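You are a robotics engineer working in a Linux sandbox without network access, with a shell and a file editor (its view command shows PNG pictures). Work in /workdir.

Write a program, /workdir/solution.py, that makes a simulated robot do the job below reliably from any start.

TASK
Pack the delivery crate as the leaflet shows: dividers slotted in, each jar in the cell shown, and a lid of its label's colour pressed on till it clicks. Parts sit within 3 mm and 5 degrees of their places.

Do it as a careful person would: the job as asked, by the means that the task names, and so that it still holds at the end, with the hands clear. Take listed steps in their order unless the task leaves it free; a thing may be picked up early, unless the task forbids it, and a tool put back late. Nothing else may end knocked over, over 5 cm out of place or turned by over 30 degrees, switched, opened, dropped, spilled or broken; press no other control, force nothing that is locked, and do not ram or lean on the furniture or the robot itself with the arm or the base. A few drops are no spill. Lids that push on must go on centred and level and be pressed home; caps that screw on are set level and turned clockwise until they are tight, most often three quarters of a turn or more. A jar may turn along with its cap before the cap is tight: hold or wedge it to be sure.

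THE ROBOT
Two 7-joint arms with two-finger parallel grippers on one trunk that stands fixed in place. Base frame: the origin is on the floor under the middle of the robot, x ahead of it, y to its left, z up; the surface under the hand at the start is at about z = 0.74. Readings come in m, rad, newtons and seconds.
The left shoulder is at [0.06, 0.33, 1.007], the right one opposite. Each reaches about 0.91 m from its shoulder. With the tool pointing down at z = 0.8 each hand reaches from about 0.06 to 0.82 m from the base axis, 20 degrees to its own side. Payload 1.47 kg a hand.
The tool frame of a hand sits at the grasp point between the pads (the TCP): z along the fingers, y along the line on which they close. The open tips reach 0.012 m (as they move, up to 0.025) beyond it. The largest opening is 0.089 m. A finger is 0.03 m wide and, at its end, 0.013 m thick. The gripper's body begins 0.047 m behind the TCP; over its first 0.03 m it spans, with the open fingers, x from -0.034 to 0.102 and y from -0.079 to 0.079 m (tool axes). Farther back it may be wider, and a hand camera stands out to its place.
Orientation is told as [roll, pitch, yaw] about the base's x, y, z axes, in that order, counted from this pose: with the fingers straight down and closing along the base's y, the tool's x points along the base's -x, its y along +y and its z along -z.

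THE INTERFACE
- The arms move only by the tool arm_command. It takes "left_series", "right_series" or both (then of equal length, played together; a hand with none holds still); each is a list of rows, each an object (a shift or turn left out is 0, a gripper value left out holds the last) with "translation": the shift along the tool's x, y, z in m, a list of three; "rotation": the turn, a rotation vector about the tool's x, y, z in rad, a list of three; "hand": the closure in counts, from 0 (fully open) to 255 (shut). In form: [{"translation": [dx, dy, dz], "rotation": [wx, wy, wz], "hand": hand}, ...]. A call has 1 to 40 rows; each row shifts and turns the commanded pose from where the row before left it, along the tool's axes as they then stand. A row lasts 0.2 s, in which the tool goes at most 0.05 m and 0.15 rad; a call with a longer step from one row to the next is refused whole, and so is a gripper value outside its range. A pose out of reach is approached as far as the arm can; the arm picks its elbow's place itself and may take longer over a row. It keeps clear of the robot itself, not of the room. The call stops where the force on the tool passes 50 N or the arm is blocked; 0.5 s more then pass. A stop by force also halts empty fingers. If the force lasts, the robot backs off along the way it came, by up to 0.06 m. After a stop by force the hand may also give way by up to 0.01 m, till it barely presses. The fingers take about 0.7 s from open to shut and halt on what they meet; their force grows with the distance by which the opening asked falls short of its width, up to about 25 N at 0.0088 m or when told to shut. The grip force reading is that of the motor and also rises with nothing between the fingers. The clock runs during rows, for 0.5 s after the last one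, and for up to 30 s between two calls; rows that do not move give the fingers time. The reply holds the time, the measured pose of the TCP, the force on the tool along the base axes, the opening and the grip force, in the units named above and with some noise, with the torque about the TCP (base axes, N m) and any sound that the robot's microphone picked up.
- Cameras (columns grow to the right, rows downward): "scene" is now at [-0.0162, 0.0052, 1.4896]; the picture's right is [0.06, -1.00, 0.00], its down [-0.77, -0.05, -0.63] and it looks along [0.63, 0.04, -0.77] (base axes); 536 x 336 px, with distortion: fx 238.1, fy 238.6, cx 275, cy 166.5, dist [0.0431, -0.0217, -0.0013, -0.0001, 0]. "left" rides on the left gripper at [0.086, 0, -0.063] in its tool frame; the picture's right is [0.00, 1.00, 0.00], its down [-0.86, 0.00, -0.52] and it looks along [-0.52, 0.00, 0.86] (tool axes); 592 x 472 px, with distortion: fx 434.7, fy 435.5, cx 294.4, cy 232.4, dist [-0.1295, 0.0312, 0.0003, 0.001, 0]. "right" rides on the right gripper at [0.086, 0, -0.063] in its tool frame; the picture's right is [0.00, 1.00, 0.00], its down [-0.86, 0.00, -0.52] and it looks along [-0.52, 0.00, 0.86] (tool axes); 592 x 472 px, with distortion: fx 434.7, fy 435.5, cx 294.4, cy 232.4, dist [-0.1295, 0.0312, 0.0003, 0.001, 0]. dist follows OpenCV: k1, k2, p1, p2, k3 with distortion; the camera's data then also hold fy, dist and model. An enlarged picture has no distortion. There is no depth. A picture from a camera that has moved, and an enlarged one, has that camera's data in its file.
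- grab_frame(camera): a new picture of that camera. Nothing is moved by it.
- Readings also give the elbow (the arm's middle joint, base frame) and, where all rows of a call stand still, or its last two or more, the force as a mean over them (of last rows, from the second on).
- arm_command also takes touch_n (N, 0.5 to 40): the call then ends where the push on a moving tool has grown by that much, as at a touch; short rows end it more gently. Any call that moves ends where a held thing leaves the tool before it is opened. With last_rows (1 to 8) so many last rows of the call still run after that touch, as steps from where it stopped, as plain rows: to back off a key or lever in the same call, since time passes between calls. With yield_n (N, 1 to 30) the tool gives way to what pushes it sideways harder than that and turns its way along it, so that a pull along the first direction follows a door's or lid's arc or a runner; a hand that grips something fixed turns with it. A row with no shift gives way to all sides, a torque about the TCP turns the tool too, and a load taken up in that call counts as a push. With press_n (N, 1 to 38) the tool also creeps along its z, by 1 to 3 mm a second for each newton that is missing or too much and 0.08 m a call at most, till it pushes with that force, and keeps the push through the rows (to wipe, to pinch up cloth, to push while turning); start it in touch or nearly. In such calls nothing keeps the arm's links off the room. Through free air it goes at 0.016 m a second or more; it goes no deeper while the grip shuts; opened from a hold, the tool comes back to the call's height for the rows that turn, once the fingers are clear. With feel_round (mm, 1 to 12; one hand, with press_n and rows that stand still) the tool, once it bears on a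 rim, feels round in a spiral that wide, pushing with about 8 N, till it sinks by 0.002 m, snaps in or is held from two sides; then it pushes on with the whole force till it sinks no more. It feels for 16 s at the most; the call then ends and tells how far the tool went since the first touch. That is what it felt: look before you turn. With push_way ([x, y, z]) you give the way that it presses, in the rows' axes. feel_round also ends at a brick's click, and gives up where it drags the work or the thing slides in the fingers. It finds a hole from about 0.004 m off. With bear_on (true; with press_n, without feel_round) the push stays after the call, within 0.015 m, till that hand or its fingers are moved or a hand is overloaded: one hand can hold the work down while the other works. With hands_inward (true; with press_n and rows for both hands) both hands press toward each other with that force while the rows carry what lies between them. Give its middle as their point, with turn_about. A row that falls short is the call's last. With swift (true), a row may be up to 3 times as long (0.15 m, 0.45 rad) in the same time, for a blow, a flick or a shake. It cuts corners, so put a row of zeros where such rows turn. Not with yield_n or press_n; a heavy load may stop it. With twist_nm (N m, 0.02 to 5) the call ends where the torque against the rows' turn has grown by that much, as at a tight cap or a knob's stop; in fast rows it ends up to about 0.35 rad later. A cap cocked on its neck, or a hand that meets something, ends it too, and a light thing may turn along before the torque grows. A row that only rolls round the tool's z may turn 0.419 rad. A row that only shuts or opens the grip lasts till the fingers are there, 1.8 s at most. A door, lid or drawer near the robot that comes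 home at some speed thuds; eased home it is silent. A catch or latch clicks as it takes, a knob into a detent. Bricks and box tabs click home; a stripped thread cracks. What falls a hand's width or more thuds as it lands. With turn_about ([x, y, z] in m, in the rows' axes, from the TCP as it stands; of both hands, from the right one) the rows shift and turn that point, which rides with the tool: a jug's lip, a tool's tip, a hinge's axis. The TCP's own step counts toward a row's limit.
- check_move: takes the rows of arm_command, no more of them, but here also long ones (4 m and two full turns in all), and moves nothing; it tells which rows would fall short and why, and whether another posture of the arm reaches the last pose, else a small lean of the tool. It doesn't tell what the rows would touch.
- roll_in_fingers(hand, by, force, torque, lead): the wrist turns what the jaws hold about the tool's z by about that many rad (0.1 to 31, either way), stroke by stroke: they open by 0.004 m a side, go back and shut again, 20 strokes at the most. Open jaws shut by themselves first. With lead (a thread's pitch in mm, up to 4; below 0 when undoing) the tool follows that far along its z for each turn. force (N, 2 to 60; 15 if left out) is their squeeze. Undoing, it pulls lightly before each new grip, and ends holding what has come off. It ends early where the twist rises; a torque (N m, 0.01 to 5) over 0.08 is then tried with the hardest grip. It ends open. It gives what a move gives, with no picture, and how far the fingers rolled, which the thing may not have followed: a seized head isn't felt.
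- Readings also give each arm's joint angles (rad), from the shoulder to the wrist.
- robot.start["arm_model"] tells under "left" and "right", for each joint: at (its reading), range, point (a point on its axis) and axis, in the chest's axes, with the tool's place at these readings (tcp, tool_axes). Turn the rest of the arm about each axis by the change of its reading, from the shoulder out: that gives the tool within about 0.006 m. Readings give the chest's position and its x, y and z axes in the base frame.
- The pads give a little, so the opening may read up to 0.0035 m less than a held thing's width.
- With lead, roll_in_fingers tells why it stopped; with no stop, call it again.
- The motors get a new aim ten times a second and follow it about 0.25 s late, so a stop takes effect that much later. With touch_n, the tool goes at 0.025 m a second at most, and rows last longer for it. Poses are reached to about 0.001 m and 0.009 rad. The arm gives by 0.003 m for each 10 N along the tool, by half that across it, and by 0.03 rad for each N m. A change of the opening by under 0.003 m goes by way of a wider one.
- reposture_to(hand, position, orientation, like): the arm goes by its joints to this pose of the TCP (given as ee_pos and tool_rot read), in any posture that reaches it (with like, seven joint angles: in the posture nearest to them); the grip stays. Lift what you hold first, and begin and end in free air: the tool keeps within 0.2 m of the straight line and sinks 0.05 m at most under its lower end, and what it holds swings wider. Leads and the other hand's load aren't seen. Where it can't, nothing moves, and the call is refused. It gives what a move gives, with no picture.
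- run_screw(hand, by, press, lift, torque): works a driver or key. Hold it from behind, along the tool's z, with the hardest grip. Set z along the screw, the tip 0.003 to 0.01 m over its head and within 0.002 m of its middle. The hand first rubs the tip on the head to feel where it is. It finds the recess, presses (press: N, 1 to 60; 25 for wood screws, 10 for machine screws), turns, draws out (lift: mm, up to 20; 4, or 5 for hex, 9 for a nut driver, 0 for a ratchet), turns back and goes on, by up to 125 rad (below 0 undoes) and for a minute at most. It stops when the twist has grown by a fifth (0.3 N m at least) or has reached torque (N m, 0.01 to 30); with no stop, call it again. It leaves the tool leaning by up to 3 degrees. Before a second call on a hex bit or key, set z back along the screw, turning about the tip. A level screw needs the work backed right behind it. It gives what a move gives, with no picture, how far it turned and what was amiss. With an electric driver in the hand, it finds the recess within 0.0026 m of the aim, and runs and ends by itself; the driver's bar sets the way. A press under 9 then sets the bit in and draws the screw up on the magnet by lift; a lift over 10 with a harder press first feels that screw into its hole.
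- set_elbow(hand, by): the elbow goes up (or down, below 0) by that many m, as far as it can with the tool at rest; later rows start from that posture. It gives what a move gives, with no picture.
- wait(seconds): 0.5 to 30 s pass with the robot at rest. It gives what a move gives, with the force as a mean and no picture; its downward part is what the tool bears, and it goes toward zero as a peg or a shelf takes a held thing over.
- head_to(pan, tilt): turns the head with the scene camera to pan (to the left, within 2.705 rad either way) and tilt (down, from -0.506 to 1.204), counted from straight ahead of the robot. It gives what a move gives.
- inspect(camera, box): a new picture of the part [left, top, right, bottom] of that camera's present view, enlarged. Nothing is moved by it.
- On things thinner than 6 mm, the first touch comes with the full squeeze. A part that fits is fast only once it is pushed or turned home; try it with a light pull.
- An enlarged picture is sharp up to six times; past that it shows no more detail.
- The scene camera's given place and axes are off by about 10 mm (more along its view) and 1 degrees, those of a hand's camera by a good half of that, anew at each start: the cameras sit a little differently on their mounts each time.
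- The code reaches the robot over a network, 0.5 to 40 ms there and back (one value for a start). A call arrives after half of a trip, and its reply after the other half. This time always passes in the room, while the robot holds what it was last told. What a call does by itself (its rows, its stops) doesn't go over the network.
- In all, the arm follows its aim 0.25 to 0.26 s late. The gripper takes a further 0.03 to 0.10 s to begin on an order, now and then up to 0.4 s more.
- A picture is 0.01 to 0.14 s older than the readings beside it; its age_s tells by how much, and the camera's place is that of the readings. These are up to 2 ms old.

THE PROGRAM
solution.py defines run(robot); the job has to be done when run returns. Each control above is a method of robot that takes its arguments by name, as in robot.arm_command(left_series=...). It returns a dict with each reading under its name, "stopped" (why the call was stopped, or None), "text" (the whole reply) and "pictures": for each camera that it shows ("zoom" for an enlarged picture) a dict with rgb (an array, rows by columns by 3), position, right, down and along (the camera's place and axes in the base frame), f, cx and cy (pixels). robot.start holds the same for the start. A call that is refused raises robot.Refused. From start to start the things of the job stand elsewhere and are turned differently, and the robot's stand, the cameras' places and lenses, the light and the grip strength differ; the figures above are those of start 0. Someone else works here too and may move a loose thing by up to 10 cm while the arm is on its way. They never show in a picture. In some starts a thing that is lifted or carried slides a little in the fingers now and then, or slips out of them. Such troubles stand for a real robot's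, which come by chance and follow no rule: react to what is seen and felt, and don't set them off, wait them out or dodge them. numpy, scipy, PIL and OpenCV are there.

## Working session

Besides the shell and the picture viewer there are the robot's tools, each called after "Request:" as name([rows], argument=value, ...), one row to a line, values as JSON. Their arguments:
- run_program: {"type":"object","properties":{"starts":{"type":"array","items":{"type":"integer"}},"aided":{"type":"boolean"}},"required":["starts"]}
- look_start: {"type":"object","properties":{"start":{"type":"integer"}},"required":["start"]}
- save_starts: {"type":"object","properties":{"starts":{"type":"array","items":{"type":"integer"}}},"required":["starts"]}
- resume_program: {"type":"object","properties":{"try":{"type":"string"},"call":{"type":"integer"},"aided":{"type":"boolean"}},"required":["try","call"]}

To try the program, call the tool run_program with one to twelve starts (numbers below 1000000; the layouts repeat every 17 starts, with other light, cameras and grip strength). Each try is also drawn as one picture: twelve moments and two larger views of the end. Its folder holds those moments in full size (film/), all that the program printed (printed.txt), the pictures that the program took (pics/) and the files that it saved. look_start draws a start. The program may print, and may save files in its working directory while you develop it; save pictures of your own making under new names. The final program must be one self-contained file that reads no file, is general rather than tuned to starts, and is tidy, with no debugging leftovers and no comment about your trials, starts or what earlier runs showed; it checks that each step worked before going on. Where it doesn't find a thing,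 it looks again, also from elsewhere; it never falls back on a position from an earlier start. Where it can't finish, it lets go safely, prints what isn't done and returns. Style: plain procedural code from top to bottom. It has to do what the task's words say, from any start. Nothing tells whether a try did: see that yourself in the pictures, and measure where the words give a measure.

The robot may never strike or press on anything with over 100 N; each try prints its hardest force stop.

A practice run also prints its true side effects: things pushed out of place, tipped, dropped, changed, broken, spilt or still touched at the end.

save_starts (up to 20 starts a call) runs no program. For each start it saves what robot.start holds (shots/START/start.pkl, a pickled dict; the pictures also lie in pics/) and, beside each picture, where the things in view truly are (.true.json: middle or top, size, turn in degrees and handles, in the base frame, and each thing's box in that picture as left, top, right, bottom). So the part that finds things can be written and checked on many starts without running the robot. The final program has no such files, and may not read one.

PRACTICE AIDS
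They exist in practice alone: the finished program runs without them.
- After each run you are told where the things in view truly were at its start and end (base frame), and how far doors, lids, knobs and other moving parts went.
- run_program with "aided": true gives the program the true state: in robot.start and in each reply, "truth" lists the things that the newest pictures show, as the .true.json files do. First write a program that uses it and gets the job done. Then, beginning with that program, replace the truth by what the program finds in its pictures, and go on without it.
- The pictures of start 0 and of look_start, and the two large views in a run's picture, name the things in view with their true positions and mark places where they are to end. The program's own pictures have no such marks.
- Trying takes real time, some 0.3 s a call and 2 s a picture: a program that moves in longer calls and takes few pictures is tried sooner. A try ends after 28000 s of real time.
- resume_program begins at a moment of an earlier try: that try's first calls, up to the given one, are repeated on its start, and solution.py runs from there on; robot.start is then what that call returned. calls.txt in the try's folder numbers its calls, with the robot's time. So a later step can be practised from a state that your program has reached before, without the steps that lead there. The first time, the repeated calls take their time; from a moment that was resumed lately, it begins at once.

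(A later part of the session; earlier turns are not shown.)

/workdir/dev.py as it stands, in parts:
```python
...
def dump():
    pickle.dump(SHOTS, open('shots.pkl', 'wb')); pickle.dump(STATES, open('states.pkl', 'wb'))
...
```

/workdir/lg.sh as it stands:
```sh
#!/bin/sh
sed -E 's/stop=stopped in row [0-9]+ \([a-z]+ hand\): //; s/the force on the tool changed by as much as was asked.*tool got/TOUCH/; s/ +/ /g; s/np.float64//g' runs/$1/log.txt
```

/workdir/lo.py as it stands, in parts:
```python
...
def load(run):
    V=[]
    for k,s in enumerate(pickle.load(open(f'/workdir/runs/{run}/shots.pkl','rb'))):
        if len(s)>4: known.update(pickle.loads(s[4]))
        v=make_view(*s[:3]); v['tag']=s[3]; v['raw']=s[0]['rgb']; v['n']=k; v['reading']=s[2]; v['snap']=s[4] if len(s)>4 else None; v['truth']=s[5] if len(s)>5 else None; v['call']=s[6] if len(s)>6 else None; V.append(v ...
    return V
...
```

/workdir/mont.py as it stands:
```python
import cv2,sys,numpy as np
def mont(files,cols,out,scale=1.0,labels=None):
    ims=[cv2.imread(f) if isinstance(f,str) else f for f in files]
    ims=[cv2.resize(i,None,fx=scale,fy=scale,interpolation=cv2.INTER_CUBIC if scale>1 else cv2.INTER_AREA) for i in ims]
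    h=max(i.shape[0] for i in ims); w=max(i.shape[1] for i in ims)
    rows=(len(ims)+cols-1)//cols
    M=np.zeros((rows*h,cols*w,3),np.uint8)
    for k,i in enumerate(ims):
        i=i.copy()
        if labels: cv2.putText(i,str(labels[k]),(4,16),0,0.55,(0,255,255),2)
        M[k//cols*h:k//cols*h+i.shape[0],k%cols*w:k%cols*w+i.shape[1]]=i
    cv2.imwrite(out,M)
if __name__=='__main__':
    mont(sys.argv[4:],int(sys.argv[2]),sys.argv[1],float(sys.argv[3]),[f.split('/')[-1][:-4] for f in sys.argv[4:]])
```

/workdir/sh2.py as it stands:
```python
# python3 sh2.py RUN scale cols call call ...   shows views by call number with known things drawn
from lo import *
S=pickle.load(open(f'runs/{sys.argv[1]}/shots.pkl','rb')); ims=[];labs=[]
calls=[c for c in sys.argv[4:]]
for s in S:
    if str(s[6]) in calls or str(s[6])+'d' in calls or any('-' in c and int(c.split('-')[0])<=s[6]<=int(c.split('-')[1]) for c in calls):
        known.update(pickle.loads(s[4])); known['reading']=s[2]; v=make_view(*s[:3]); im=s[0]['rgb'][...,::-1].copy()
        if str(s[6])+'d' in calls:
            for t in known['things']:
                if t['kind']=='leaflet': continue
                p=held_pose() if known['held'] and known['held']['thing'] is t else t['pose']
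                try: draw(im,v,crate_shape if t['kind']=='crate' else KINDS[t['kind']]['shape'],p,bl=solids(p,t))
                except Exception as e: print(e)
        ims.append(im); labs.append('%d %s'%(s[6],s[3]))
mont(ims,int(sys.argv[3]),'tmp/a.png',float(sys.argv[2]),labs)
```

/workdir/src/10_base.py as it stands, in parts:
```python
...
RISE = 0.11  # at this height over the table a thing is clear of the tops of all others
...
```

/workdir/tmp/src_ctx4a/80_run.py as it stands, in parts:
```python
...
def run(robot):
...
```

View /workdir/start0/pics/000_scene.png

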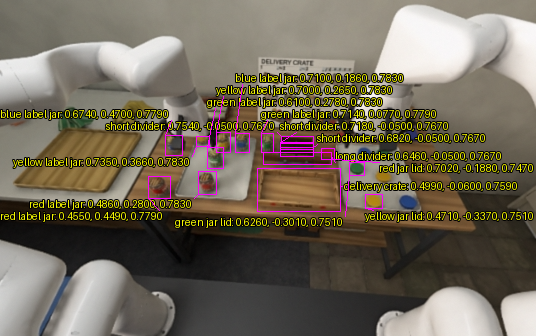

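```bash
cd /workdir && ./lg.sh 014_start35 | head -120; python3 - <<'E'
import json
T=json.load(open('/workdir/shots/0/pics/000_scene.true.json'))
print(T.keys())
for t in T['things']: print(t)
E
```

```text
 18.3 #6 short [-7.06 -0.43 2.69 0.12 -0.3 -0.22] [0.426, 0.489, 0.394, 1.269, -0.188, 1.417, -0.768]
 42.4 #23 short [ 1.1 3.53 -3.12 -0.14 -0.15 -0.02] [0.73, -1.127, -0.799, 2.264, -0.723, 1.782, -1.442]
 51.4 #27 short [-1.02 2.28 -1.82 -0.23 -0.14 -0.53] [-0.106, 0.403, 0.866, 1.529, -0.314, 1.356, -0.777]
 61.5 #35 short [-1.42 -4.04 1.52 0.11 -0.13 0.2 ] [0.009, 0.176, 0.541, 1.84, -0.098, 1.15, 0.579]
 78.2 #46 short [ 2.67 -1.35 -0.66 0.11 -0.03 0.24] [0.44, -0.892, -0.726, 2.29, -0.541, 1.595, -1.656]
 81.6 #49 cal [519.74 -49.41 739.88 0. 0. -89.94] [0.93 0.97 0.97 0.96 0.66 0.93 0.96 0.99 0.94 0.97 0.81]
 81.6 #49 dots 0.515568 0.10846434
 81.6 #50 plan ['yellow', 'red', 'green', 'blue', 'green', 'yellow', 'blue', 'red'] [867.5 -57.67 742. -22.95 22.82 -87.55]
 81.6 #51 rack [637.47 -46.71 746.82 -0.16 0.14 -92.9 ] 0.8854166666666666
 81.6 #52 crate [ 0.13 -0.08 0.04] [0.83]
 81.6 #52 thing long divider [-0.2 0.02 0.04 0. 0.09 -0.01] [0.84] z 746.9
 81.6 #52 thing short divider [ 0.12 -0.36 0.01 -0. -0. 0.01] [0.87] z 746.7
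 81.6 #52 thing short divider [-0.18 -0.26 0.01 -0. -0. 0.02] [0.84] z 746.6
 81.6 #52 thing short divider [ 0.52 -0.45 0.01 -0. 0. 0.06] [0.99] z 746.5
 96.0 #56 short [-1.9 1.65 -1.9 -0.14 -0.21 -0.25] [-0.389, -0.08, 0.433, 1.897, 0.035, 1.312, -1.541]
 106.9 #64 short [-1.67 -1.97 3.41 0.29 0.01 0.18] [-0.646, -0.604, -0.012, 2.33, -0.012, 1.414, -2.222]
 112.5 #67 short [ 2.17 -1.18 2.67 -0.07 -0.2 0.01] [-0.387, -0.065, 0.435, 1.873, 0.026, 1.325, -1.531]
 123.2 #75 short [-4.69 -1.1 -2.01 0.1 -0.04 0.01] [-0.698, -0.602, 0.01, 2.347, 0.007, 1.398, -2.26]
 124.7 #76 found jar red 0.72 [684. 473.] 0
 124.7 #76 found jar red 0.68 [477. 344.] 1
 124.7 #76 found jar green 0.66 [687. 281.] 0
 124.7 #76 found jar blue 0.64 [507. 488.] 0
 124.7 #76 found jar yellow 0.63 [702. 374.] 0
 124.7 #76 found jar yellow 0.62 [738. 173.] 1
 124.7 #76 found jar blue 0.55 [471. 188.] 1
 124.7 #76 found jar red 0.38 [849. 338.] 2
 124.7 #76 found jar red 0.36 [ 591. -559.] 2
 124.7 #76 found lid blue 0.94 [ 723. -316.] 0
 124.7 #76 found lid blue 0.94 [ 477. -316.] 1
 124.7 #76 found lid green 0.90 [ 579. -262.] 0
 124.7 #76 found lid red 0.88 [ 582. -607.] 0
 124.7 #76 found lid green 0.87 [ 729. -403.] 1
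 124.7 #76 found lid red 0.87 [ 747. -190.] 1
 124.7 #76 found lid yellow 0.85 [ 495. -436.] 0
 124.7 #76 found lid yellow 0.84 [ 591. -475.] 1
 124.7 #76 found lid blue 0.65 [ 840. -595.] 2
 124.7 #76 found lid blue 0.51 [ 840. -367.] 2
 124.7 #76 found lid blue 0.41 [1011. -454.] 2
 124.7 #76 found lid red 0.41 [345. 317.] 2
 124.7 #76 found lid blue 0.37 [1011. -502.] 2
 124.7 #76 found lid green 0.36 [ 468. -265.] 2
 124.7 #76 found lid blue 0.36 [1011. -589.] 2
 147.6 #79 short [ 5.55 -1.55 -2.32 -0.17 0.21 -0.03] [0.291, 0.899, 0.667, 0.892, -0.686, 1.597, -1.031]
 150.1 #82 thing long divider [ 0.68 3.34 -0.1 0. -0.13 -0.07] [0.91] z 746.8
 150.1 #82 grasp long divider None right [637.96 -43.36 787.76] lean 0 yaw -93
 157.2 #86 thing long divider [-0.24 -0.38 -0.06 -0. -0.08 0.07] [0.71] z 746.7
 164.5 #90 shut [ 0.02 -1.34 0.66] False stop=None F=[-0.01, 0.06, 0.04] T=[-0.02, 0.02, -0.01] w=6.3 g=28 
 172.3 #95 crate [ 0.04 -0.05 0. ] [0.74 0.84]
 172.3 #95 (own) [ 0.36 -0.09 1.41 -0.02 -0.55 -0.05] [0.87 0.49]
 173.4 #96 try 0.0 0 [-0.35 0.28 32.19 -0.13 0.19 0.12]
 174.7 #97 at 0.038 [-0.35 0.08 32.39] False 0.01 F=[0.09, -0.01, -0.51] T=[0.01, -0.
 178.2 #99 at 0.024 [ 0.55 0.68 23.29] False -0.01 F=[-0.1, 0.0, -0.64] T=[-0.01, -0.0
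 181.6 #101 at 0.016 [ 0.35 0.18 16.49] False -0.03 F=[0.18, -0.12, -0.51] T=[-0.03, -0
 185.7 #103 at 0.005 [ 0.55 -0.02 5.79] False -0.02 F=[-0.04, -0.17, -0.53] T=[-0.02, -
 188.2 #104 floor [0.35 0.68 0.69] True
 196.9 #109 short [-2.34 3.84 -1.92 0.05 -0.26 -0.07] [0.115, 0.576, 0.791, 1.463, -0.539, 1.445, -0.599]
 199.4 #113 crate [ 0.11 -0.01 -0.02] [0.81 0.84]
 199.4 #113 thing long divider [ 0.03 -2.57 0.35 0.17 0.08 0.14] [0.9 0.61] z 748.4
 199.4 #113 PLACED long divider None [ 1.9 0.32 0.47 -0.08 0.17] 2.0 0.3
 203.9 #117 thing short divider [ 0.13 3.42 -0.08 -0. -0.11 -0.01] [0.94] z 746.6
 203.9 #117 grasp short divider None right [672.01 -78.44 789.63] lean 0 yaw -93
 211.3 #121 thing short divider [ 0.15 0.22 -0.02 -0.01 -0.13 0.03] [0.77] z 746.6
 218.2 #125 shut [-0.66 0.11 0.51] False stop=None F=[0.06, -0.04, -0.02] T=[-0.02, 0.01, -0.03] w=6.2 g=27 
 225.8 #128 short [ 0.3 0.09 3.32 0.26 -0.18 0.13] [0.145, 0.403, 0.616, 1.805, -0.264, 1.018, 0.86]
 230.1 #132 crate [-0.45 0.4 0.02] [0.96 0.82]
 230.1 #132 (own) [-0.64 -0.26 0.23 -0.02 -0.09 -0.04] [0.8 0.32]
 233.3 #136 try 0.0 0 [-0.1 0.28 43.95 -0.15 0.3 -0.3 ]
 236.4 #138 at 0.038 [-1.2 0.18 39.05] False -0.01 F=[-0.07, 0.0, -0.16] T=[-0.03, 0.0
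 241.1 #140 at 0.024 [-0.4 -0.42 23.65] False 0.04 F=[2.31, 0.44, 0.23] T=[0.01, -0.04
 244.5 #142 at 0.016 [-0.3 0.38 14.25] False -0.00 F=[0.38, -0.21, -0.24] T=[0.04, 0.0
 248.2 #144 at 0.005 [-0.2 -0.42 4.85] False -0.05 F=[-0.34, 0.28, -0.21] T=[0.01, 0.0
 250.5 #145 floor [0.6 0.78 0.55] True
 259.0 #152 crate [-0.12 -0.38 0.04] [0.92 0.85]
 259.0 #152 thing short divider [-0.14 -0.3 -0.04 -0.03 -0.16 0.41] [0.55 0.43] z 748.0
 259.0 #152 PLACED short divider None [ 0.62 -0.22 0.08 0.25 -0.04] 0.7 0.2
 266.3 #156 thing short divider [ 0.5 3.17 -0.07 -0. -0.12 -0.01] [0.86] z 746.5
 266.3 #156 grasp short divider None right [708.04 -80.42 789.52] lean 0 yaw -93
 271.0 #158 short [ 1.25 -3. -0.57 0.26 -0.04 -0.1 ] [0.091, 1.014, 0.648, 0.82, -0.539, 1.433, -0.967]
 277.8 #162 thing short divider [ 0.01 0.32 -0.02 -0. -0.06 0.1 ] [0.84] z 746.5
 285.0 #166 shut [-0.13 -1.34 -1.98] False stop=None F=[0.04, 0.01, 0.04] T=[0.02, 0.02, -0.01] w=6.2 g=27 
 294.6 #171 crate [-0.23 -0.23 -0.06] [0.93 0.85]
 294.6 #171 (own) [-0.25 -0.26 1.03 0.01 0.12 -0.02] [0.76 0.23]
 297.9 #175 try 0.0 0 [-0.2 0.3 44.57 0.27 -0.03 0.27]
 301.1 #177 at 0.038 [ 0.1 0.3 37.67] False -0.04 F=[-0.01, -0.05, 0.11] T=[0.03, 0.0
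 305.6 #179 at 0.024 [ 0.2 0.5 24.37] False -0.03 F=[-0.04, 0.22, -0.2] T=[-0.03, 0.0
 309.1 #181 at 0.016 [ 0.3 -0.1 15.77] False -0.05 F=[0.01, 0.36, -0.21] T=[0.03, 0.05
 312.9 #183 at 0.005 [-0.1 0.3 5.77] False -0.04 F=[0.29, 0.37, -0.25] T=[-0.04, 0.0
 315.4 #184 floor [0.3 0.9 0.77] True
 323.9 #191 crate [0.3 0.28 0.04] [0.91 0.85]
 323.9 #191 thing short divider [-0.82 -0.25 0.21 -0.02 -0.34 0.26] [0.97 0.59] z 748.2
 323.9 #191 PLACED short divider None [-0.37 0.45 0.33 0.53 -0.03] 0.7 0.4
 332.6 #194 short [ 0.64 -2.15 -2.26 -0.09 -0.21 -0.16] [0.168, 0.958, 0.754, 0.864, -0.799, 1.426, -1.874]
 335.1 #197 thing short divider [ 0.88 3.12 -0.09 -0. -0.11 -0.01] [0.96] z 746.4
 335.1 #197 grasp short divider None right [743.67 -90.97 793.01] lean 20 yaw -93
 344.9 #201 thing short divider [ 0.16 -0.21 -0.01 -0.01 -0.17 0.07] [0.75] z 746.4
 351.8 #205 shut [0.06 0.29 0.1 ] False stop=None F=[0.16, 0.02, 0.28] T=[-0.01, -0.04, 0.01] w=6.0 g=28 
 361.8 #210 crate [-0.23 0.01 -0.03] [0.89 0.93]
 361.8 #210 (own) [-1.66 -0.22 1.24 -0.06 -0.14 -0. ] [0.84 0.71]
 363.8 #212 try 0.0 0 [-0.38 0.11 44.7 0.08 -0.21 0.03]
 367.0 #214 at 0.038 [ 0.02 0.01 38. ] False -0.02 F=[0.14, 0.06, -0.33] T=[0.0, 0.02,
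 371.5 #216 at 0.024 [ 0.12 0.71 24.4 ] False -0.06 F=[0.03, -0.15, -0.34] T=[-0.01, 0.
 375.0 #218 at 0.016 [-0.08 -0.19 15.1 ] False -0.01 F=[0.13, -0.06, -0.39] T=[0.0, 0.01
 378.8 #220 at 0.005 [ 0.02 -0.09 5.5 ] False -0.00 F=[0.19, 0.06, -0.21] T=[0.0, 0.0, 
 380.7 #221 floor [-0.98 0.21 0.4 ] True
 389.9 #228 crate [0. 0.03 0.01] [0.9 0.83]
 389.9 #228 thing short divider [-1.38 0.1 -1.64 -0.03 0.31 0.1 ] [0.92 0.5 ] z 746.4
 389.9 #228 PLACED short divider None [-2.06 -0.01 -1.52 -0.49 -0.05] 2.6 0.3
 389.9 #228 grasp short divider None right [ 484.38 -119.59 789.35] lean 0 yaw -180
 397.2 #232 thing short divider [-0.47 -0.03 -0.16 0.01 0.29 0.05] [0.73] z 746.2
 404.3 #236 shut [-0.27 0.16 -0.72] False stop=None F=[0.04, -0.19, 0.02] T=[-0.02, 0.02, 0.02] w=6.2 g=27 
 409.9 #241 down [-0.18 -0.48 -0.93 0.03 -0.2 0.02] False True ool got F=[-0.3, 0.1, 0.1] T=[0.01, 0.07, -0.02] w=6.2 g=27 
 418.8 #246 short [ 0.61 -2.6 2.52 0.31 0.06 -0.05] [-0.175, 0.545, 0.709, 1.456, -0.241, 1.45, 0.545]
 421.3 #250 crate [ 0.36 -0.06 0.15] [0.91 0.84]
 421.3 #250 thing short divider [-1.35 0.16 -2.69 -0.01 0.78 -0.02] [0.9 0.56] z 745.3
 421.3 #250 PLACED short divider None [-1.39 -0.28 -2.57 1.23 0. ] 2.9 0.8
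 421.3 #250 grasp short divider None right [ 485.59 -119.94 788.31] lean 0 yaw -180
 428.7 #254 thing short divider [-0.33 -0.26 -0.14 0.06 0.32 -0.03] [0.84] z 745.2
 435.8 #258 shut [-0.56 -0.21 -0.17] False stop=None F=[-0.63, 0.21, -0.13] T=[-0.01, 0.0, 0.05] w=5.7 g=27 
 440.6 #262 down [ 0.2 -0.54 -1.36 0.01 -0.16 0.09] False True ool got F=[0.2, -0.4, 0.8] T=[-0.01, 0.05, 0.06] w=5.7 g=27 
 449.3 #269 crate [ 1.37 -0.16 0.44] [0.9 0.85]
dict_keys(['time_s', 'things'])
{'name': 'delivery crate', 'centre': [0.499, -0.06, 0.759], 'size': [0.292, 0.152, 0.038], 'yaw': -90.0, 'tilt': 0, 'foot_top_z': [0.74, 0.778], 'box': [257, 168, 340, 211]}
{'name': 'long divider', 'centre': [0.646, -0.05, 0.767], 'size': [0.28, 0.006, 0.042], 'yaw': -90.0, 'tilt': 0, 'foot_top_z': [0.746, 0.788], 'box': [263, 152, 331, 164]}
{'name': 'short divider', 'centre': [0.682, -0.05, 0.767], 'size': [0.14, 0.006, 0.042], 'yaw': -90.0, 'tilt': 0, 'foot_top_z': [0.746, 0.788], 'box': [280, 147, 313, 156]}
{'name': 'short divider', 'centre': [0.718, -0.05, 0.767], 'size': [0.14, 0.006, 0.042], 'yaw': -90.0, 'tilt': 0, 'foot_top_z': [0.746, 0.788], 'box': [280, 142, 313, 149]}
{'name': 'short divider', 'centre': [0.754, -0.05, 0.767], 'size': [0.14, 0.006, 0.042], 'yaw': -90.0, 'tilt': 0, 'foot_top_z': [0.746, 0.788], 'box': [281, 136, 313, 143]}
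{'name': 'yellow label jar', 'centre': [0.735, 0.366, 0.783], 'size': [0.052, 0.052, 0.078], 'yaw': 79.0, 'tilt': 0, 'foot_top_z': [0.744, 0.822], 'box': [196, 136, 209, 146]}
{'name': 'red label jar', 'centre': [0.486, 0.28, 0.783], 'size': [0.052, 0.052, 0.078], 'yaw': 96.0, 'tilt': 0, 'foot_top_z': [0.744, 0.822], 'box': [198, 171, 216, 194]}
{'name': 'green label jar', 'centre': [0.714, 0.077, 0.779], 'size': [0.052, 0.052, 0.078], 'yaw': -83.0, 'tilt': 0, 'foot_top_z': [0.74, 0.818], 'box': [261, 133, 273, 152]}
{'name': 'blue label jar', 'centre': [0.674, 0.47, 0.779], 'size': [0.052, 0.052, 0.078], 'yaw': -47.0, 'tilt': 0, 'foot_top_z': [0.74, 0.818], 'box': [165, 135, 182, 155]}
{'name': 'green label jar', 'centre': [0.61, 0.278, 0.783], 'size': [0.052, 0.052, 0.078], 'yaw': 160.0, 'tilt': 0, 'foot_top_z': [0.744, 0.822], 'box': [207, 147, 223, 168]}
{'name': 'yellow label jar', 'centre': [0.7, 0.265, 0.783], 'size': [0.052, 0.052, 0.078], 'yaw': -65.0, 'tilt': 0, 'foot_top_z': [0.744, 0.822], 'box': [216, 132, 230, 152]}
{'name': 'blue label jar', 'centre': [0.71, 0.186, 0.783], 'size': [0.052, 0.052, 0.078], 'yaw': -95.0, 'tilt': 0, 'foot_top_z': [0.744, 0.822], 'box': [235, 133, 249, 152]}
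{'name': 'red label jar', 'centre': [0.455, 0.449, 0.779], 'size': [0.052, 0.052, 0.078], 'yaw': 95.0, 'tilt': 0, 'foot_top_z': [0.74, 0.818], 'box': [148, 176, 170, 198]}
{'name': 'yellow jar lid', 'centre': [0.471, -0.337, 0.751], 'size': [0.055, 0.055, 0.014], 'yaw': -179.0, 'tilt': 0, 'foot_top_z': [0.744, 0.758], 'box': [365, 194, 382, 208]}
{'name': 'red jar lid', 'centre': [0.702, -0.188, 0.747], 'size': [0.055, 0.055, 0.014], 'yaw': 75.0, 'tilt': 0, 'foot_top_z': [0.74, 0.754], 'box': [321, 148, 334, 159]}
{'name': 'green jar lid', 'centre': [0.626, -0.301, 0.751], 'size': [0.055, 0.055, 0.014], 'yaw': -6.0, 'tilt': 0, 'foot_top_z': [0.744, 0.758], 'box': [349, 162, 364, 175]}
```

```bash
cd /workdir && python3 sh2.py 014_start35 1.0 2 1-60 >/dev/null; python3 - <<'E'
import pickle
S=pickle.load(open('/workdir/runs/014_start35/shots.pkl','rb'))
print([(s[6],s[3],s[0]['rgb'].shape) for s in S[:30]])
E
nproc; free -g
```

```text
[(0, None, (472, 592, 3)), (0, None, (472, 592, 3)), (0, None, (336, 536, 3)), (4, 'zc', (332, 536, 3)), (9, 'cal', (472, 592, 3)), (12, 'cal', (472, 592, 3)), (15, 'cal', (472, 592, 3)), (18, 'cal', (472, 592, 3)), (21, 'cal', (472, 592, 3)), (30, 'cal', (472, 592, 3)), (33, 'cal', (472, 592, 3)), (38, 'cal', (472, 592, 3)), (41, 'cal', (472, 592, 3)), (44, 'cal', (472, 592, 3)), (49, 'zc', (332, 536, 3)), (50, 'zf', (332, 536, 3)), (51, 'zc', (332, 536, 3)), (52, 'zc', (332, 536, 3)), (53, 'zs', (332, 536, 3)), (54, 'zs', (332, 536, 3)), (59, 'side', (472, 592, 3)), (62, 'side', (472, 592, 3)), (70, 'side', (472, 592, 3)), (73, 'side', (472, 592, 3)), (82, 'view', (472, 592, 3)), (86, 'hover', (472, 592, 3)), (94, 'over', (472, 592, 3)), (95, 'over', (332, 536, 3)), (112, 'after', (472, 592, 3)), (113, 'after', (332, 536, 3))]
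2
               total        used        free      shared  buff/cache   available
Mem:               3           0           2           0           1           3
Swap:              0           0           0
```

```bash
cd /workdir && python3 sh2.py 014_start35 0.9 3 49 53 54 59 62 70 73 0 >/dev/null
```

```text
(no output)
```

View /workdir/tmp/a.png

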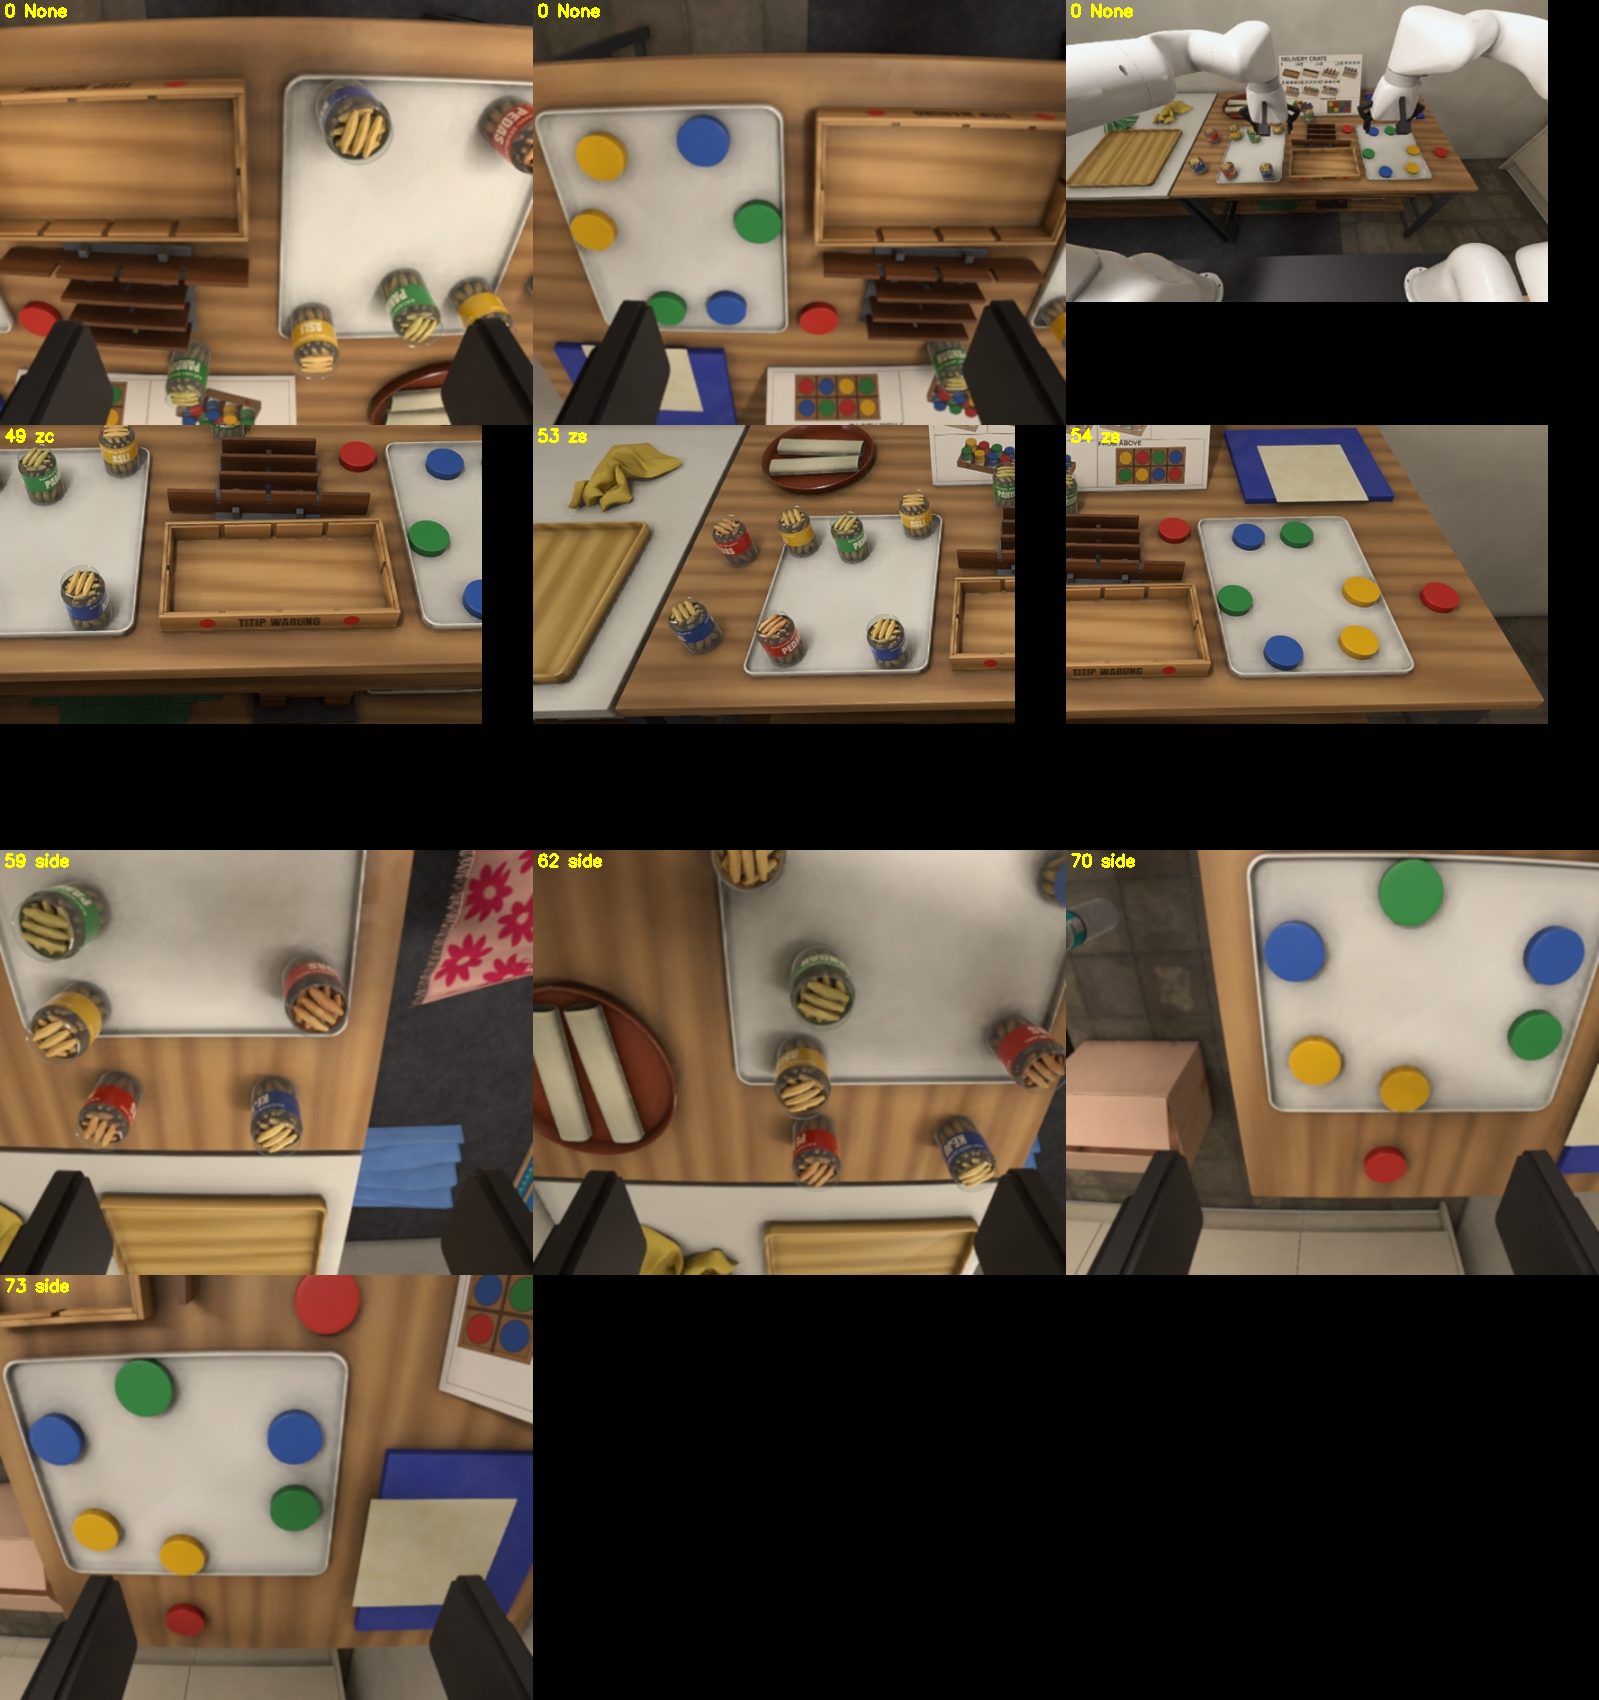

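```bash
cd /workdir
./lg.sh 014_start48 | grep -n -E "TROUBLE|FAILED|grasp lid" | head -30; ./lg.sh 014_start39 | grep -E "TROUBLE|FAILED|SLIP" | head; cat kin.py | head -50
```

```text
165: 625.1 #390 TROUBLE the jar is not where it was None 
195: 676.7 #416 TROUBLE the jar is not where it was None 
223: 734.2 #445 TROUBLE the jar is not where it was None 
224: 734.2 #445 FAILED jar blue the jar is not where it was
226: 745.8 #450 grasp lid blue right [ 499.58 -231.7 765.97] lean 0 yaw -135
237: 784.3 #474 grasp lid blue left [472.1 116.36 838.53] lean 0 yaw 82
245: 821.3 #495 grasp lid blue left [467.98 122.45 838.5 ] lean 0 yaw 120
253: 862.0 #519 grasp lid green right [ 471.49 -396.65 766.2 ] lean 0 yaw -90
257: 888.0 #529 TROUBLE it slipped out of the fingers None snap
282: 946.9 #557 TROUBLE the lid is not where it was None snap
303: 996.6 #579 grasp lid green right [ 627.74 -375.6 765.21] lean 0 yaw -173
305:1009.9 #586 TROUBLE the fingers met something stopped in row 7 (right hand): TOUCH snap
306:1009.9 #586 FAILED lid green the fingers met something
308:1024.6 #593 TROUBLE the lid is not where it was None snap
337:1090.9 #625 TROUBLE the lid is not where it was None snap
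360:1151.0 #653 TROUBLE the lid is not where it was None snap
361:1151.0 #653 FAILED lid red the lid is not where it was
364:1165.8 #660 grasp lid yellow right [ 660.45 -530.84 764.85] lean 0 yaw -135
375:1204.0 #684 grasp lid yellow right [463.04 -74.91 838.53] lean 0 yaw -129
390:1273.7 #725 TROUBLE it did not come to stand where it should stopped in row 12 (left hand): TOUCH snap
396:1295.6 #738 TROUBLE it did not come to stand where it should stopped in row 12 (left hand): TOUCH snap
404:1321.4 #754 TROUBLE it did not come to stand where it should stopped in row 12 (left hand): TOUCH snap
405:1321.4 #754 FAILED jar green it did not come to stand where it should
430:1458.8 #834 TROUBLE the fingers met something stopped in row 7 (left hand): TOUCH snap
459:1527.0 #868 TROUBLE the jar is not where it was None snap
481:1587.6 #896 TROUBLE the jar is not where it was None snap
482:1587.6 #896 FAILED jar blue the jar is not where it was
496:1655.5 #936 TROUBLE the lid is not where it was None snap
518:1712.5 #962 TROUBLE the lid is not where it was None snap
537:1765.3 #986 TROUBLE the lid is not where it was None snap
 252.5 #143 SLIP short divider [568.04 39.11 852.85 -0.08 -0.45 137.91] the held thing left the tool; the commanded pose is now the measured one F=[-0.7, -0.9, 0.2] T=[0.06, -0.05, -0.03] w=0.0 g=21 {'heard': 'thud'}
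 252.5 #143 TROUBLE it slipped out of the fingers stopped in row 8 (left hand): the held thing left the tool; the commanded pose is now the measured one thud
 315.1 #168 TROUBLE the short divider is not where it was None thud
 443.2 #231 TROUBLE the short divider is not where it was None thud
 499.4 #253 TROUBLE the short divider is not where it was None thud
 550.1 #275 TROUBLE the short divider is not where it was None thud
 550.1 #275 FAILED short divider None the short divider is not where it was
 665.7 #345 TROUBLE the jar is not where it was None thud
 943.0 #513 TROUBLE the lid did not click stopped in row 8 (right hand): TOUCH 
 953.4 #519 TROUBLE the jar is not where it was None 
from lo import *
S=pickle.load(open('/workdir/shots/0/start.pkl','rb'))
M=S['arm_model']
def fk(hand,q):
    m=M[hand]; T=np.eye(4); pts=[]; axes=[]
    for p,ax,at,a in zip(m['point'],m['axis'],m['at'],q):
        p=np.array(p); ax=np.array(ax); pts.append(apply(T,p)+(0,0,1.007)); axes.append(T[:3,:3]@ax)
        T=T@frame(p)@frame(axes=rot(ax*(a-at)))@frame(-p)
    return frame((0,0,1.007))@T@frame(m['tcp'],np.array(m['tool_axes']).T),np.array(pts),np.array(axes)
def ik(hand,tool,q0,fix=(2,)):
    r=np.array(M[hand]['range'])
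    def f(q):
        T=fk(hand,q)[0]; return np.r_[T[:3,3]-tool[:3,3],0.3*rotvec(T[:3,:3]@tool[:3,:3].T),0.01*(q-q0)[list(fix)]]
    s=optimize.least_squares(f,q0,bounds=r.T); return s.x,np.linalg.norm(s.fun[:6])
if __name__=='__main__':
    for h in SIDE:
        print(h,M[h]['range'],M[h]['axis'][0])
        print(six(fk(h,np.zeros(7))[0]),fk(h,np.zeros(7))[1])
        for p,yaw in(((0.30,.52,1.05),90),((0.5,0,0.85),90),((0.5,0,0.85),180),((0.5,0,0.85),270),((0.5,-.15,0.85),135),((0.75,.3,0.8),135),((0.4,.5,0.8),135)):
            tool=tool_at((p[0],SIDE[h]*p[1],p[2]),SIDE[h]*yaw*DEG)
            q,e=ik(h,tool,np.array([0,0,0,1.5,0,1.5,0.])); print(p,yaw,q,'%.4f'%e,fk(h,q)[1][3])
```

```bash
cd /workdir && python3 - <<'E'
from lo import *
import gc
ims=[];labs=[]
keep={}
for run,a,b in(('014_start48',530,600),('014_start39',144,170),('014_start34',0,0)):
    S=pickle.load(open(f'runs/{run}/shots.pkl','rb'))
    if run.endswith('34'):
        print([(s[6],s[3]) for s in S if s[3] in('zs',)])
    keep[run]=[s for s in S if a<=s[6]<=b]
    for s in keep[run]:
        ims.append(s[0]['rgb'][...,::-1].copy()); labs.append('%d %s'%(s[6],s[3]))
    del S; gc.collect()
pickle.dump(keep,open('tmp/fallen.pkl','wb'))
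print(labs)
sel=[k for k,l in enumerate(labs)]
mont(ims,5,'tmp/a.png',0.6,labs)
E
```

```text
[(49, 'zs'), (50, 'zs'), (374, 'zs'), (375, 'zs'), (518, 'zs'), (519, 'zs'), (645, 'zs'), (646, 'zs'), (682, 'zs'), (683, 'zs'), (827, 'zs'), (828, 'zs'), (857, 'zs'), (858, 'zs'), (982, 'zs'), (983, 'zs'), (1016, 'zs'), (1017, 'zs')]
['535 zc', '536 zs', '537 zs', '542 side', '545 side', '549 side', '552 side', '557 view', '559 zc', '560 zs', '561 zs', '564 side', '567 side', '571 side', '574 side', '579 view', '583 hover', '593 view', '597 zc', '598 zs', '599 zs', '146 zc', '147 zs', '148 zs', '151 side', '154 side', '160 side', '163 side', '168 view', '170 zc', '0 None', '0 None', '0 None']
```

View /workdir/tmp/a.png

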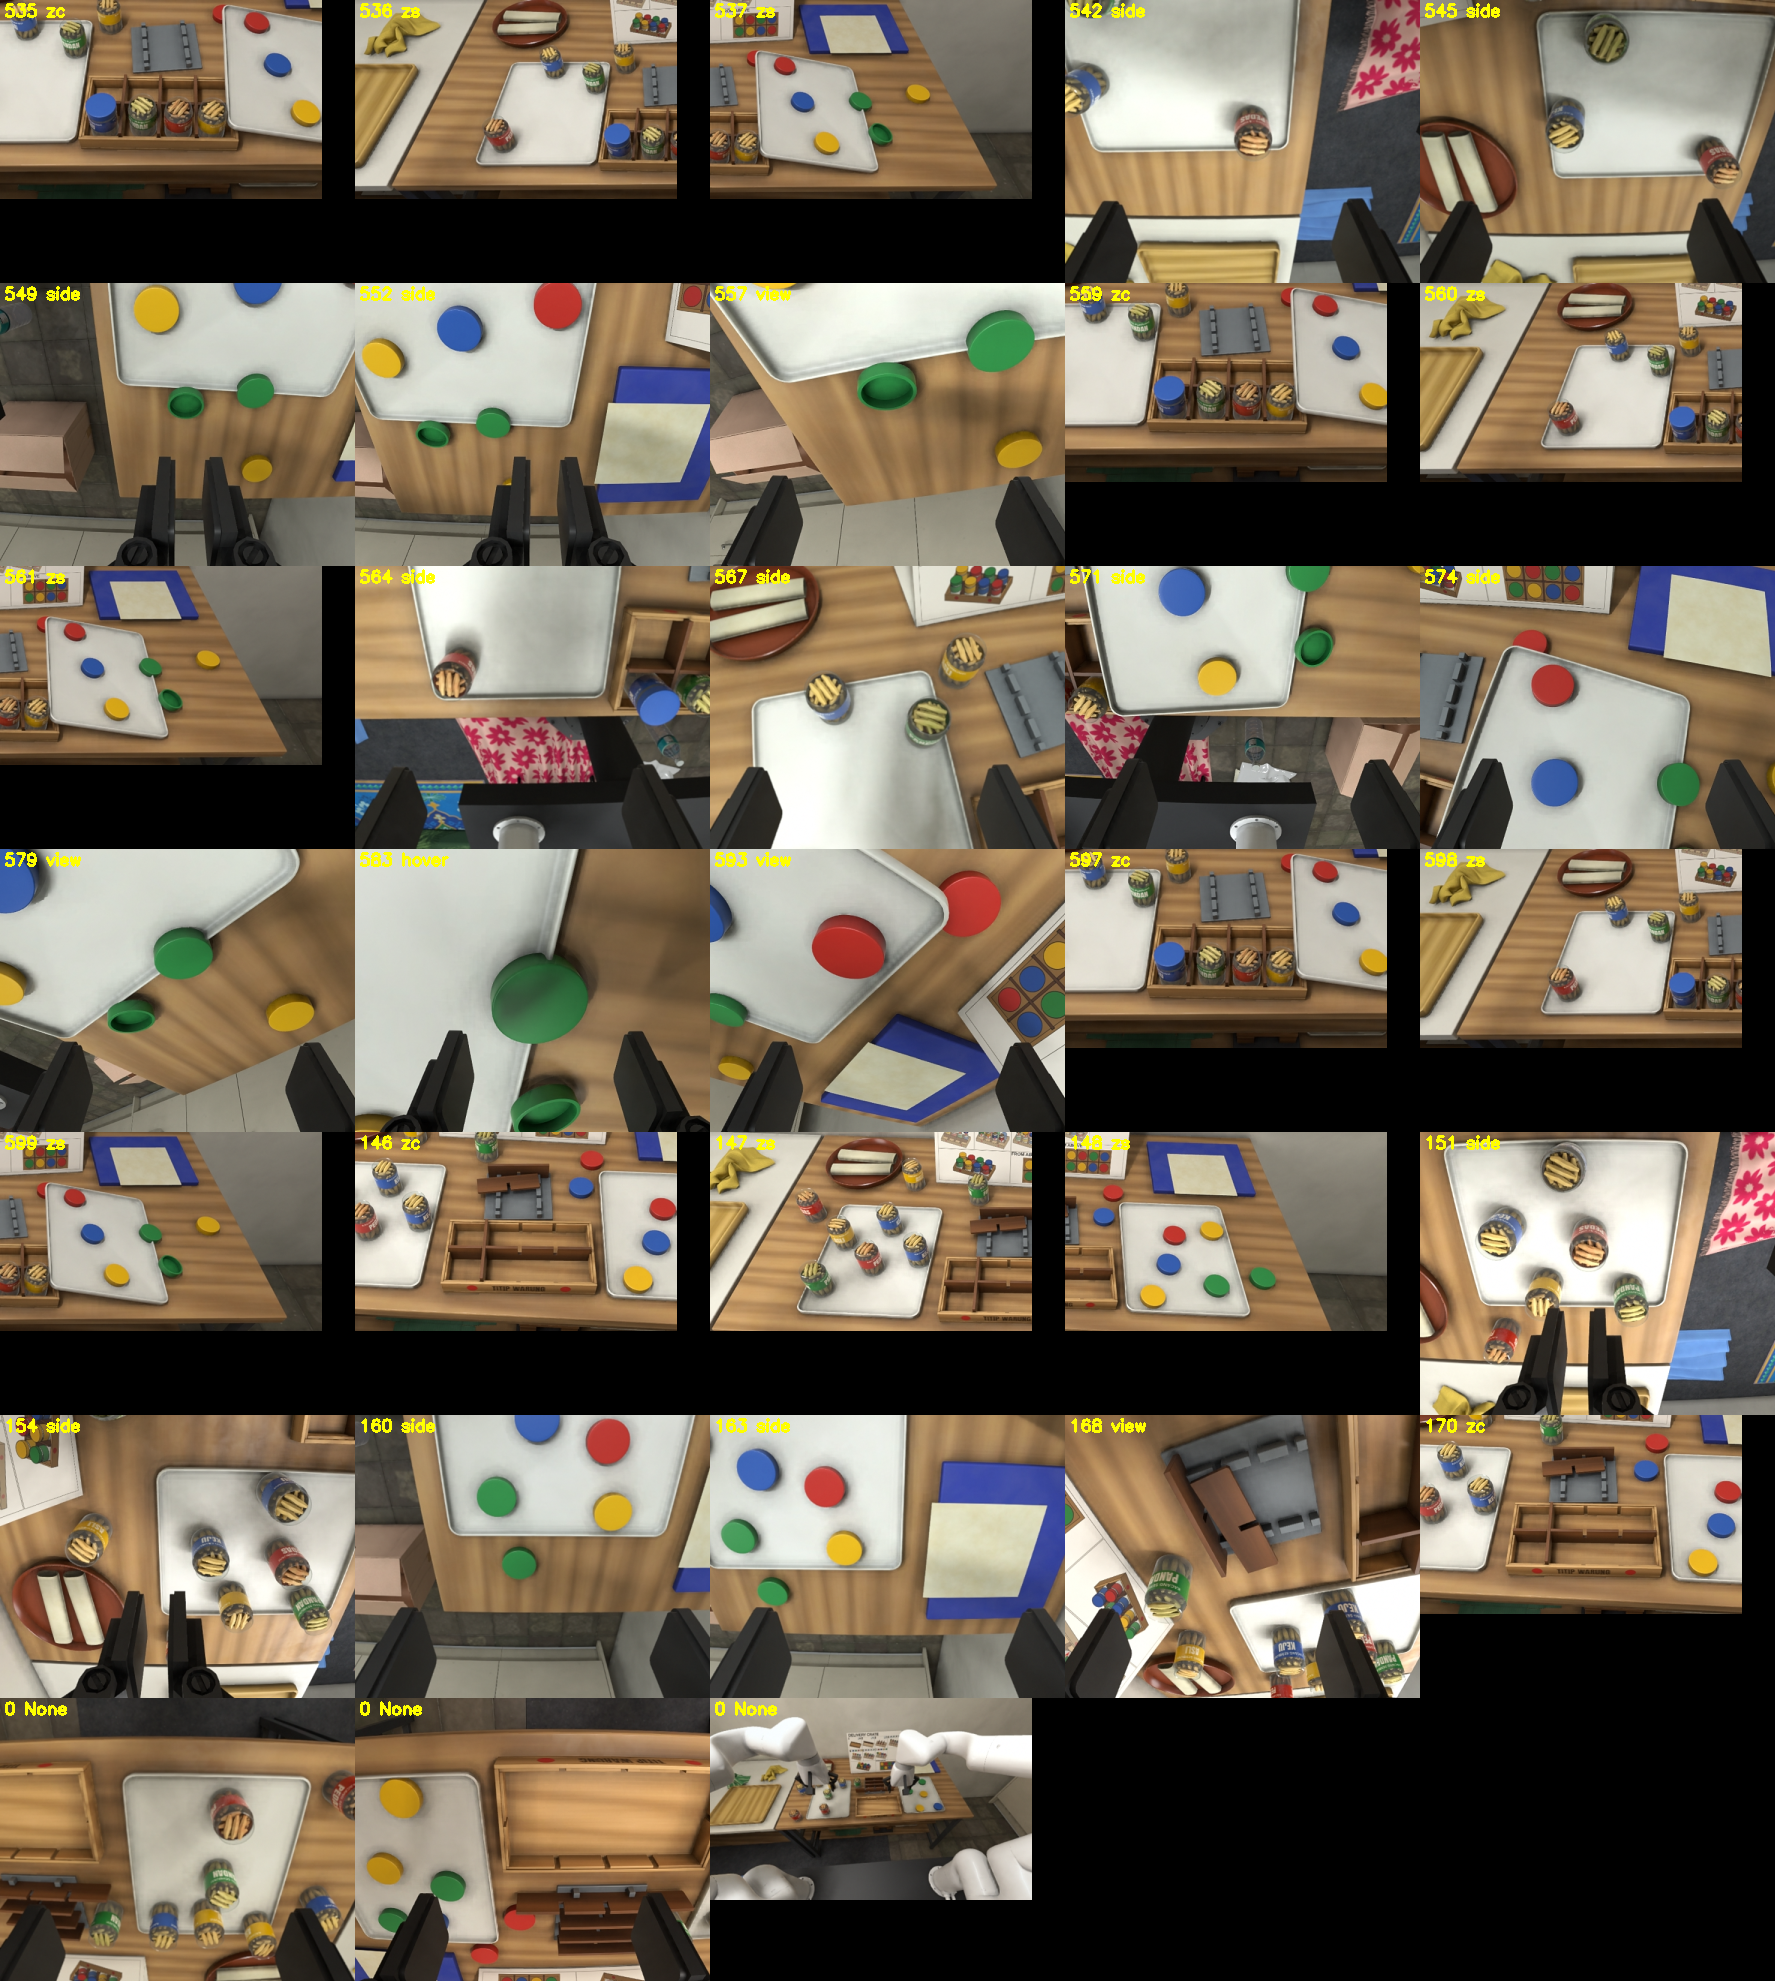

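```bash
cd /workdir && for r in 014_start35 014_start38 014_start39 013_start18 013_start31; do ./lg.sh $r | grep -A0 " shut " | grep -o "w=[0-9.]*" | tr '\n' ' '; echo; done; ./lg.sh 014_start38 | grep -E "press|PLACED lid|held" | sed -n 9,40p | cut -c1-170
```

```text
w=6.3 w=6.2 w=6.2 w=6.0 w=6.2 w=5.7 w=52.1 w=51.0 w=50.7 w=51.9 w=51.3 w=51.8 w=51.3 w=54.5 w=54.8 w=54.8 w=53.9 w=54.9 w=51.9 w=51.8 w=52.2 w=51.2 w=51.1 w=51.7 w=52.1 w=54.4 w=54.1 w=54.9 w=55.0 w=54.3 
w=6.1 w=6.0 w=5.7 w=5.9 w=51.4 w=52.0 w=51.3 w=52.1 w=52.1 w=52.1 w=54.8 w=54.9 w=54.6 w=54.7 w=52.2 w=51.3 w=51.4 w=52.1 w=51.0 w=54.7 w=54.4 w=54.6 w=54.7 w=54.3 w=54.8 w=54.8 
w=6.1 w=6.2 w=6.1 w=5.8 w=52.2 w=52.1 w=51.1 w=51.7 w=54.9 w=54.7 w=54.7 w=54.2 w=52.2 w=51.8 w=51.6 w=51.2 w=51.6 w=51.5 w=51.4 w=51.4 w=55.2 w=54.7 w=55.0 w=54.5 
w=6.1 w=5.9 w=5.9 w=5.6 w=52.2 w=51.4 w=50.8 w=51.1 w=51.4 w=51.2 w=54.3 w=54.8 w=54.8 w=54.7 

 721.7 #428 held [ 0.37 -0. -0.07 -0. -0.81 -0. ] [0.81]
 731.2 #435 press 2 [ 0.41 0.24 1.49 -0.09 -0.07 0.08] ol got F=[-0.4, 0.0, 1.1] T=[-0.02, -0.04, 0.0] w=54.9 g=28 
 733.9 #436 press 12 [ 0.21 0.34 0.69 -0.07 -0.14 0.03] 1, 0.8] T=[-0.02, -0.05, 0.02] w=54.9 g=28 {'heard': 'snap'}
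 741.4 #443 PLACED lid red [ 0.47 -0.16 0.15 -0. -0. ] 0.5 0.0
 769.8 #459 held [ 0.16 -0.06 -0.21 0. -1.41 0. ] [0.72]
 775.5 #463 press 2 [ 0.18 0.08 10.53 -0.2 0.34 -0.05] ol got F=[-0.1, 0.7, 0.8] T=[0.02, 0.03, -0.03] w=54.6 g=28 
 788.4 #471 held [-0.73 -0.35 0.8 -0. 0.77 0. ] [0.85]
 794.6 #476 press 2 [-0.83 0.37 11.51 -0.13 -0.12 -0.16] ool got F=[-0.6, 0.8, 0.7] T=[0.05, 0.02, 0.02] w=54.6 g=29 
 804.4 #482 held [ 0.02 0.18 0.09 -0.01 0.01 -0. ] [0.87]
 810.0 #486 press 2 [ 0.48 0.57 11.44 -0. -0.1 0.03] ool got F=[-0.3, -0.3, 0.5] T=[0.01, 0.04, 0.0] w=54.6 g=28 
 860.8 #509 held [-0.37 -0.29 0.58 -0. -0.73 -0. ] [0.85]
 866.1 #513 press 2 [ 0.39 -0.2 11.54 0.24 -0. 0.15] ol got F=[0.1, -0.1, 0.6] T=[-0.04, 0.01, 0.03] w=54.7 g=28 
 878.5 #521 held [ 0.53 0.16 -0.49 0.01 -0.03 0. ] [0.84]
 886.1 #525 press 2 [ 0.15 0.34 1. -0.12 0.01 0.17] ool got F=[-0.5, -0.5, 0.2] T=[0.0, 0.0, -0.01] w=54.7 g=28 
 888.6 #526 press 12 [ 0.25 0.14 0. -0.18 0.01 0.28] 2, 1.4] T=[-0.03, 0.02, -0.02] w=54.7 g=28 {'heard': 'snap'}
 896.2 #533 PLACED lid blue [-0.04 0.07 0.12 -0. -0. ] 0.1 0.0
 928.6 #552 held [-0.05 -0.2 -1.26 0.02 0.37 -0. ] [0.87 0.91]
 976.9 #583 held [ 0.08 -0.26 -0.8 0.04 0.29 -0. ] [0.82 0.93]
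1030.5 #616 held [ 0.01 -0.13 -1.54 0.01 -0.21 0. ] [1. 0.96]
1082.4 #650 held [ 0.31 0. -0.82 0.01 0.14 -0. ] [0.91 0.94]
1320.3 #774 held [-0.02 -0.12 0.64 0.01 -1.91 0. ] [0.78]
1332.4 #781 held [ 0.26 -0.11 -0.19 -0. -0.27 -0. ] [0.87]
1344.5 #788 held [ 0.01 0.26 -0.01 0. -0.02 0. ] [0.85]
1400.6 #814 held [-0.69 -0.05 0.9 -0. -0.04 -0. ] [0.85]
1406.4 #818 press 2 [-0.22 -0.34 9.92 -0.06 0.13 -0.01] ol got F=[0.1, 0.0, -0.2] T=[-0.01, 0.01, 0.02] w=54.4 g=28 
1416.8 #824 held [-0.14 -0.14 0.01 -0. 0.1 0. ] [0.75]
1424.9 #831 press 2 [ 0.46 0.96 9.79 -0.1 -0. -0.03] got F=[-0.1, -0.5, 0.1] T=[-0.01, -0.02, -0.02] w=54.4 g=27 
1438.2 #839 held [ 0.66 -0.11 -0.38 -0.02 -0.65 -0. ] [0.76]
1448.1 #846 press 2 [ 0.13 0.19 0.92 0.01 -0.13 -0.17] 4, -0.7] T=[0.04, 0.01, -0.05] w=54.4 g=28 {'heard': 'snap'}
1450.5 #847 press 12 [ 1.23 0.59 0.42 0.01 -0.13 -0.17] ool got F=[-0.1, 0.5, 0.0] T=[0.03, 0.0, -0.01] w=54.4 g=28 
1458.0 #854 PLACED lid yellow [ 0.74 2.46 0.15 -0. -0. ] 2.6 0.0
1497.8 #876 PLACED lid yellow [-0.2 -0.22 0.11 0. -0. ] 0.3 0.0
```

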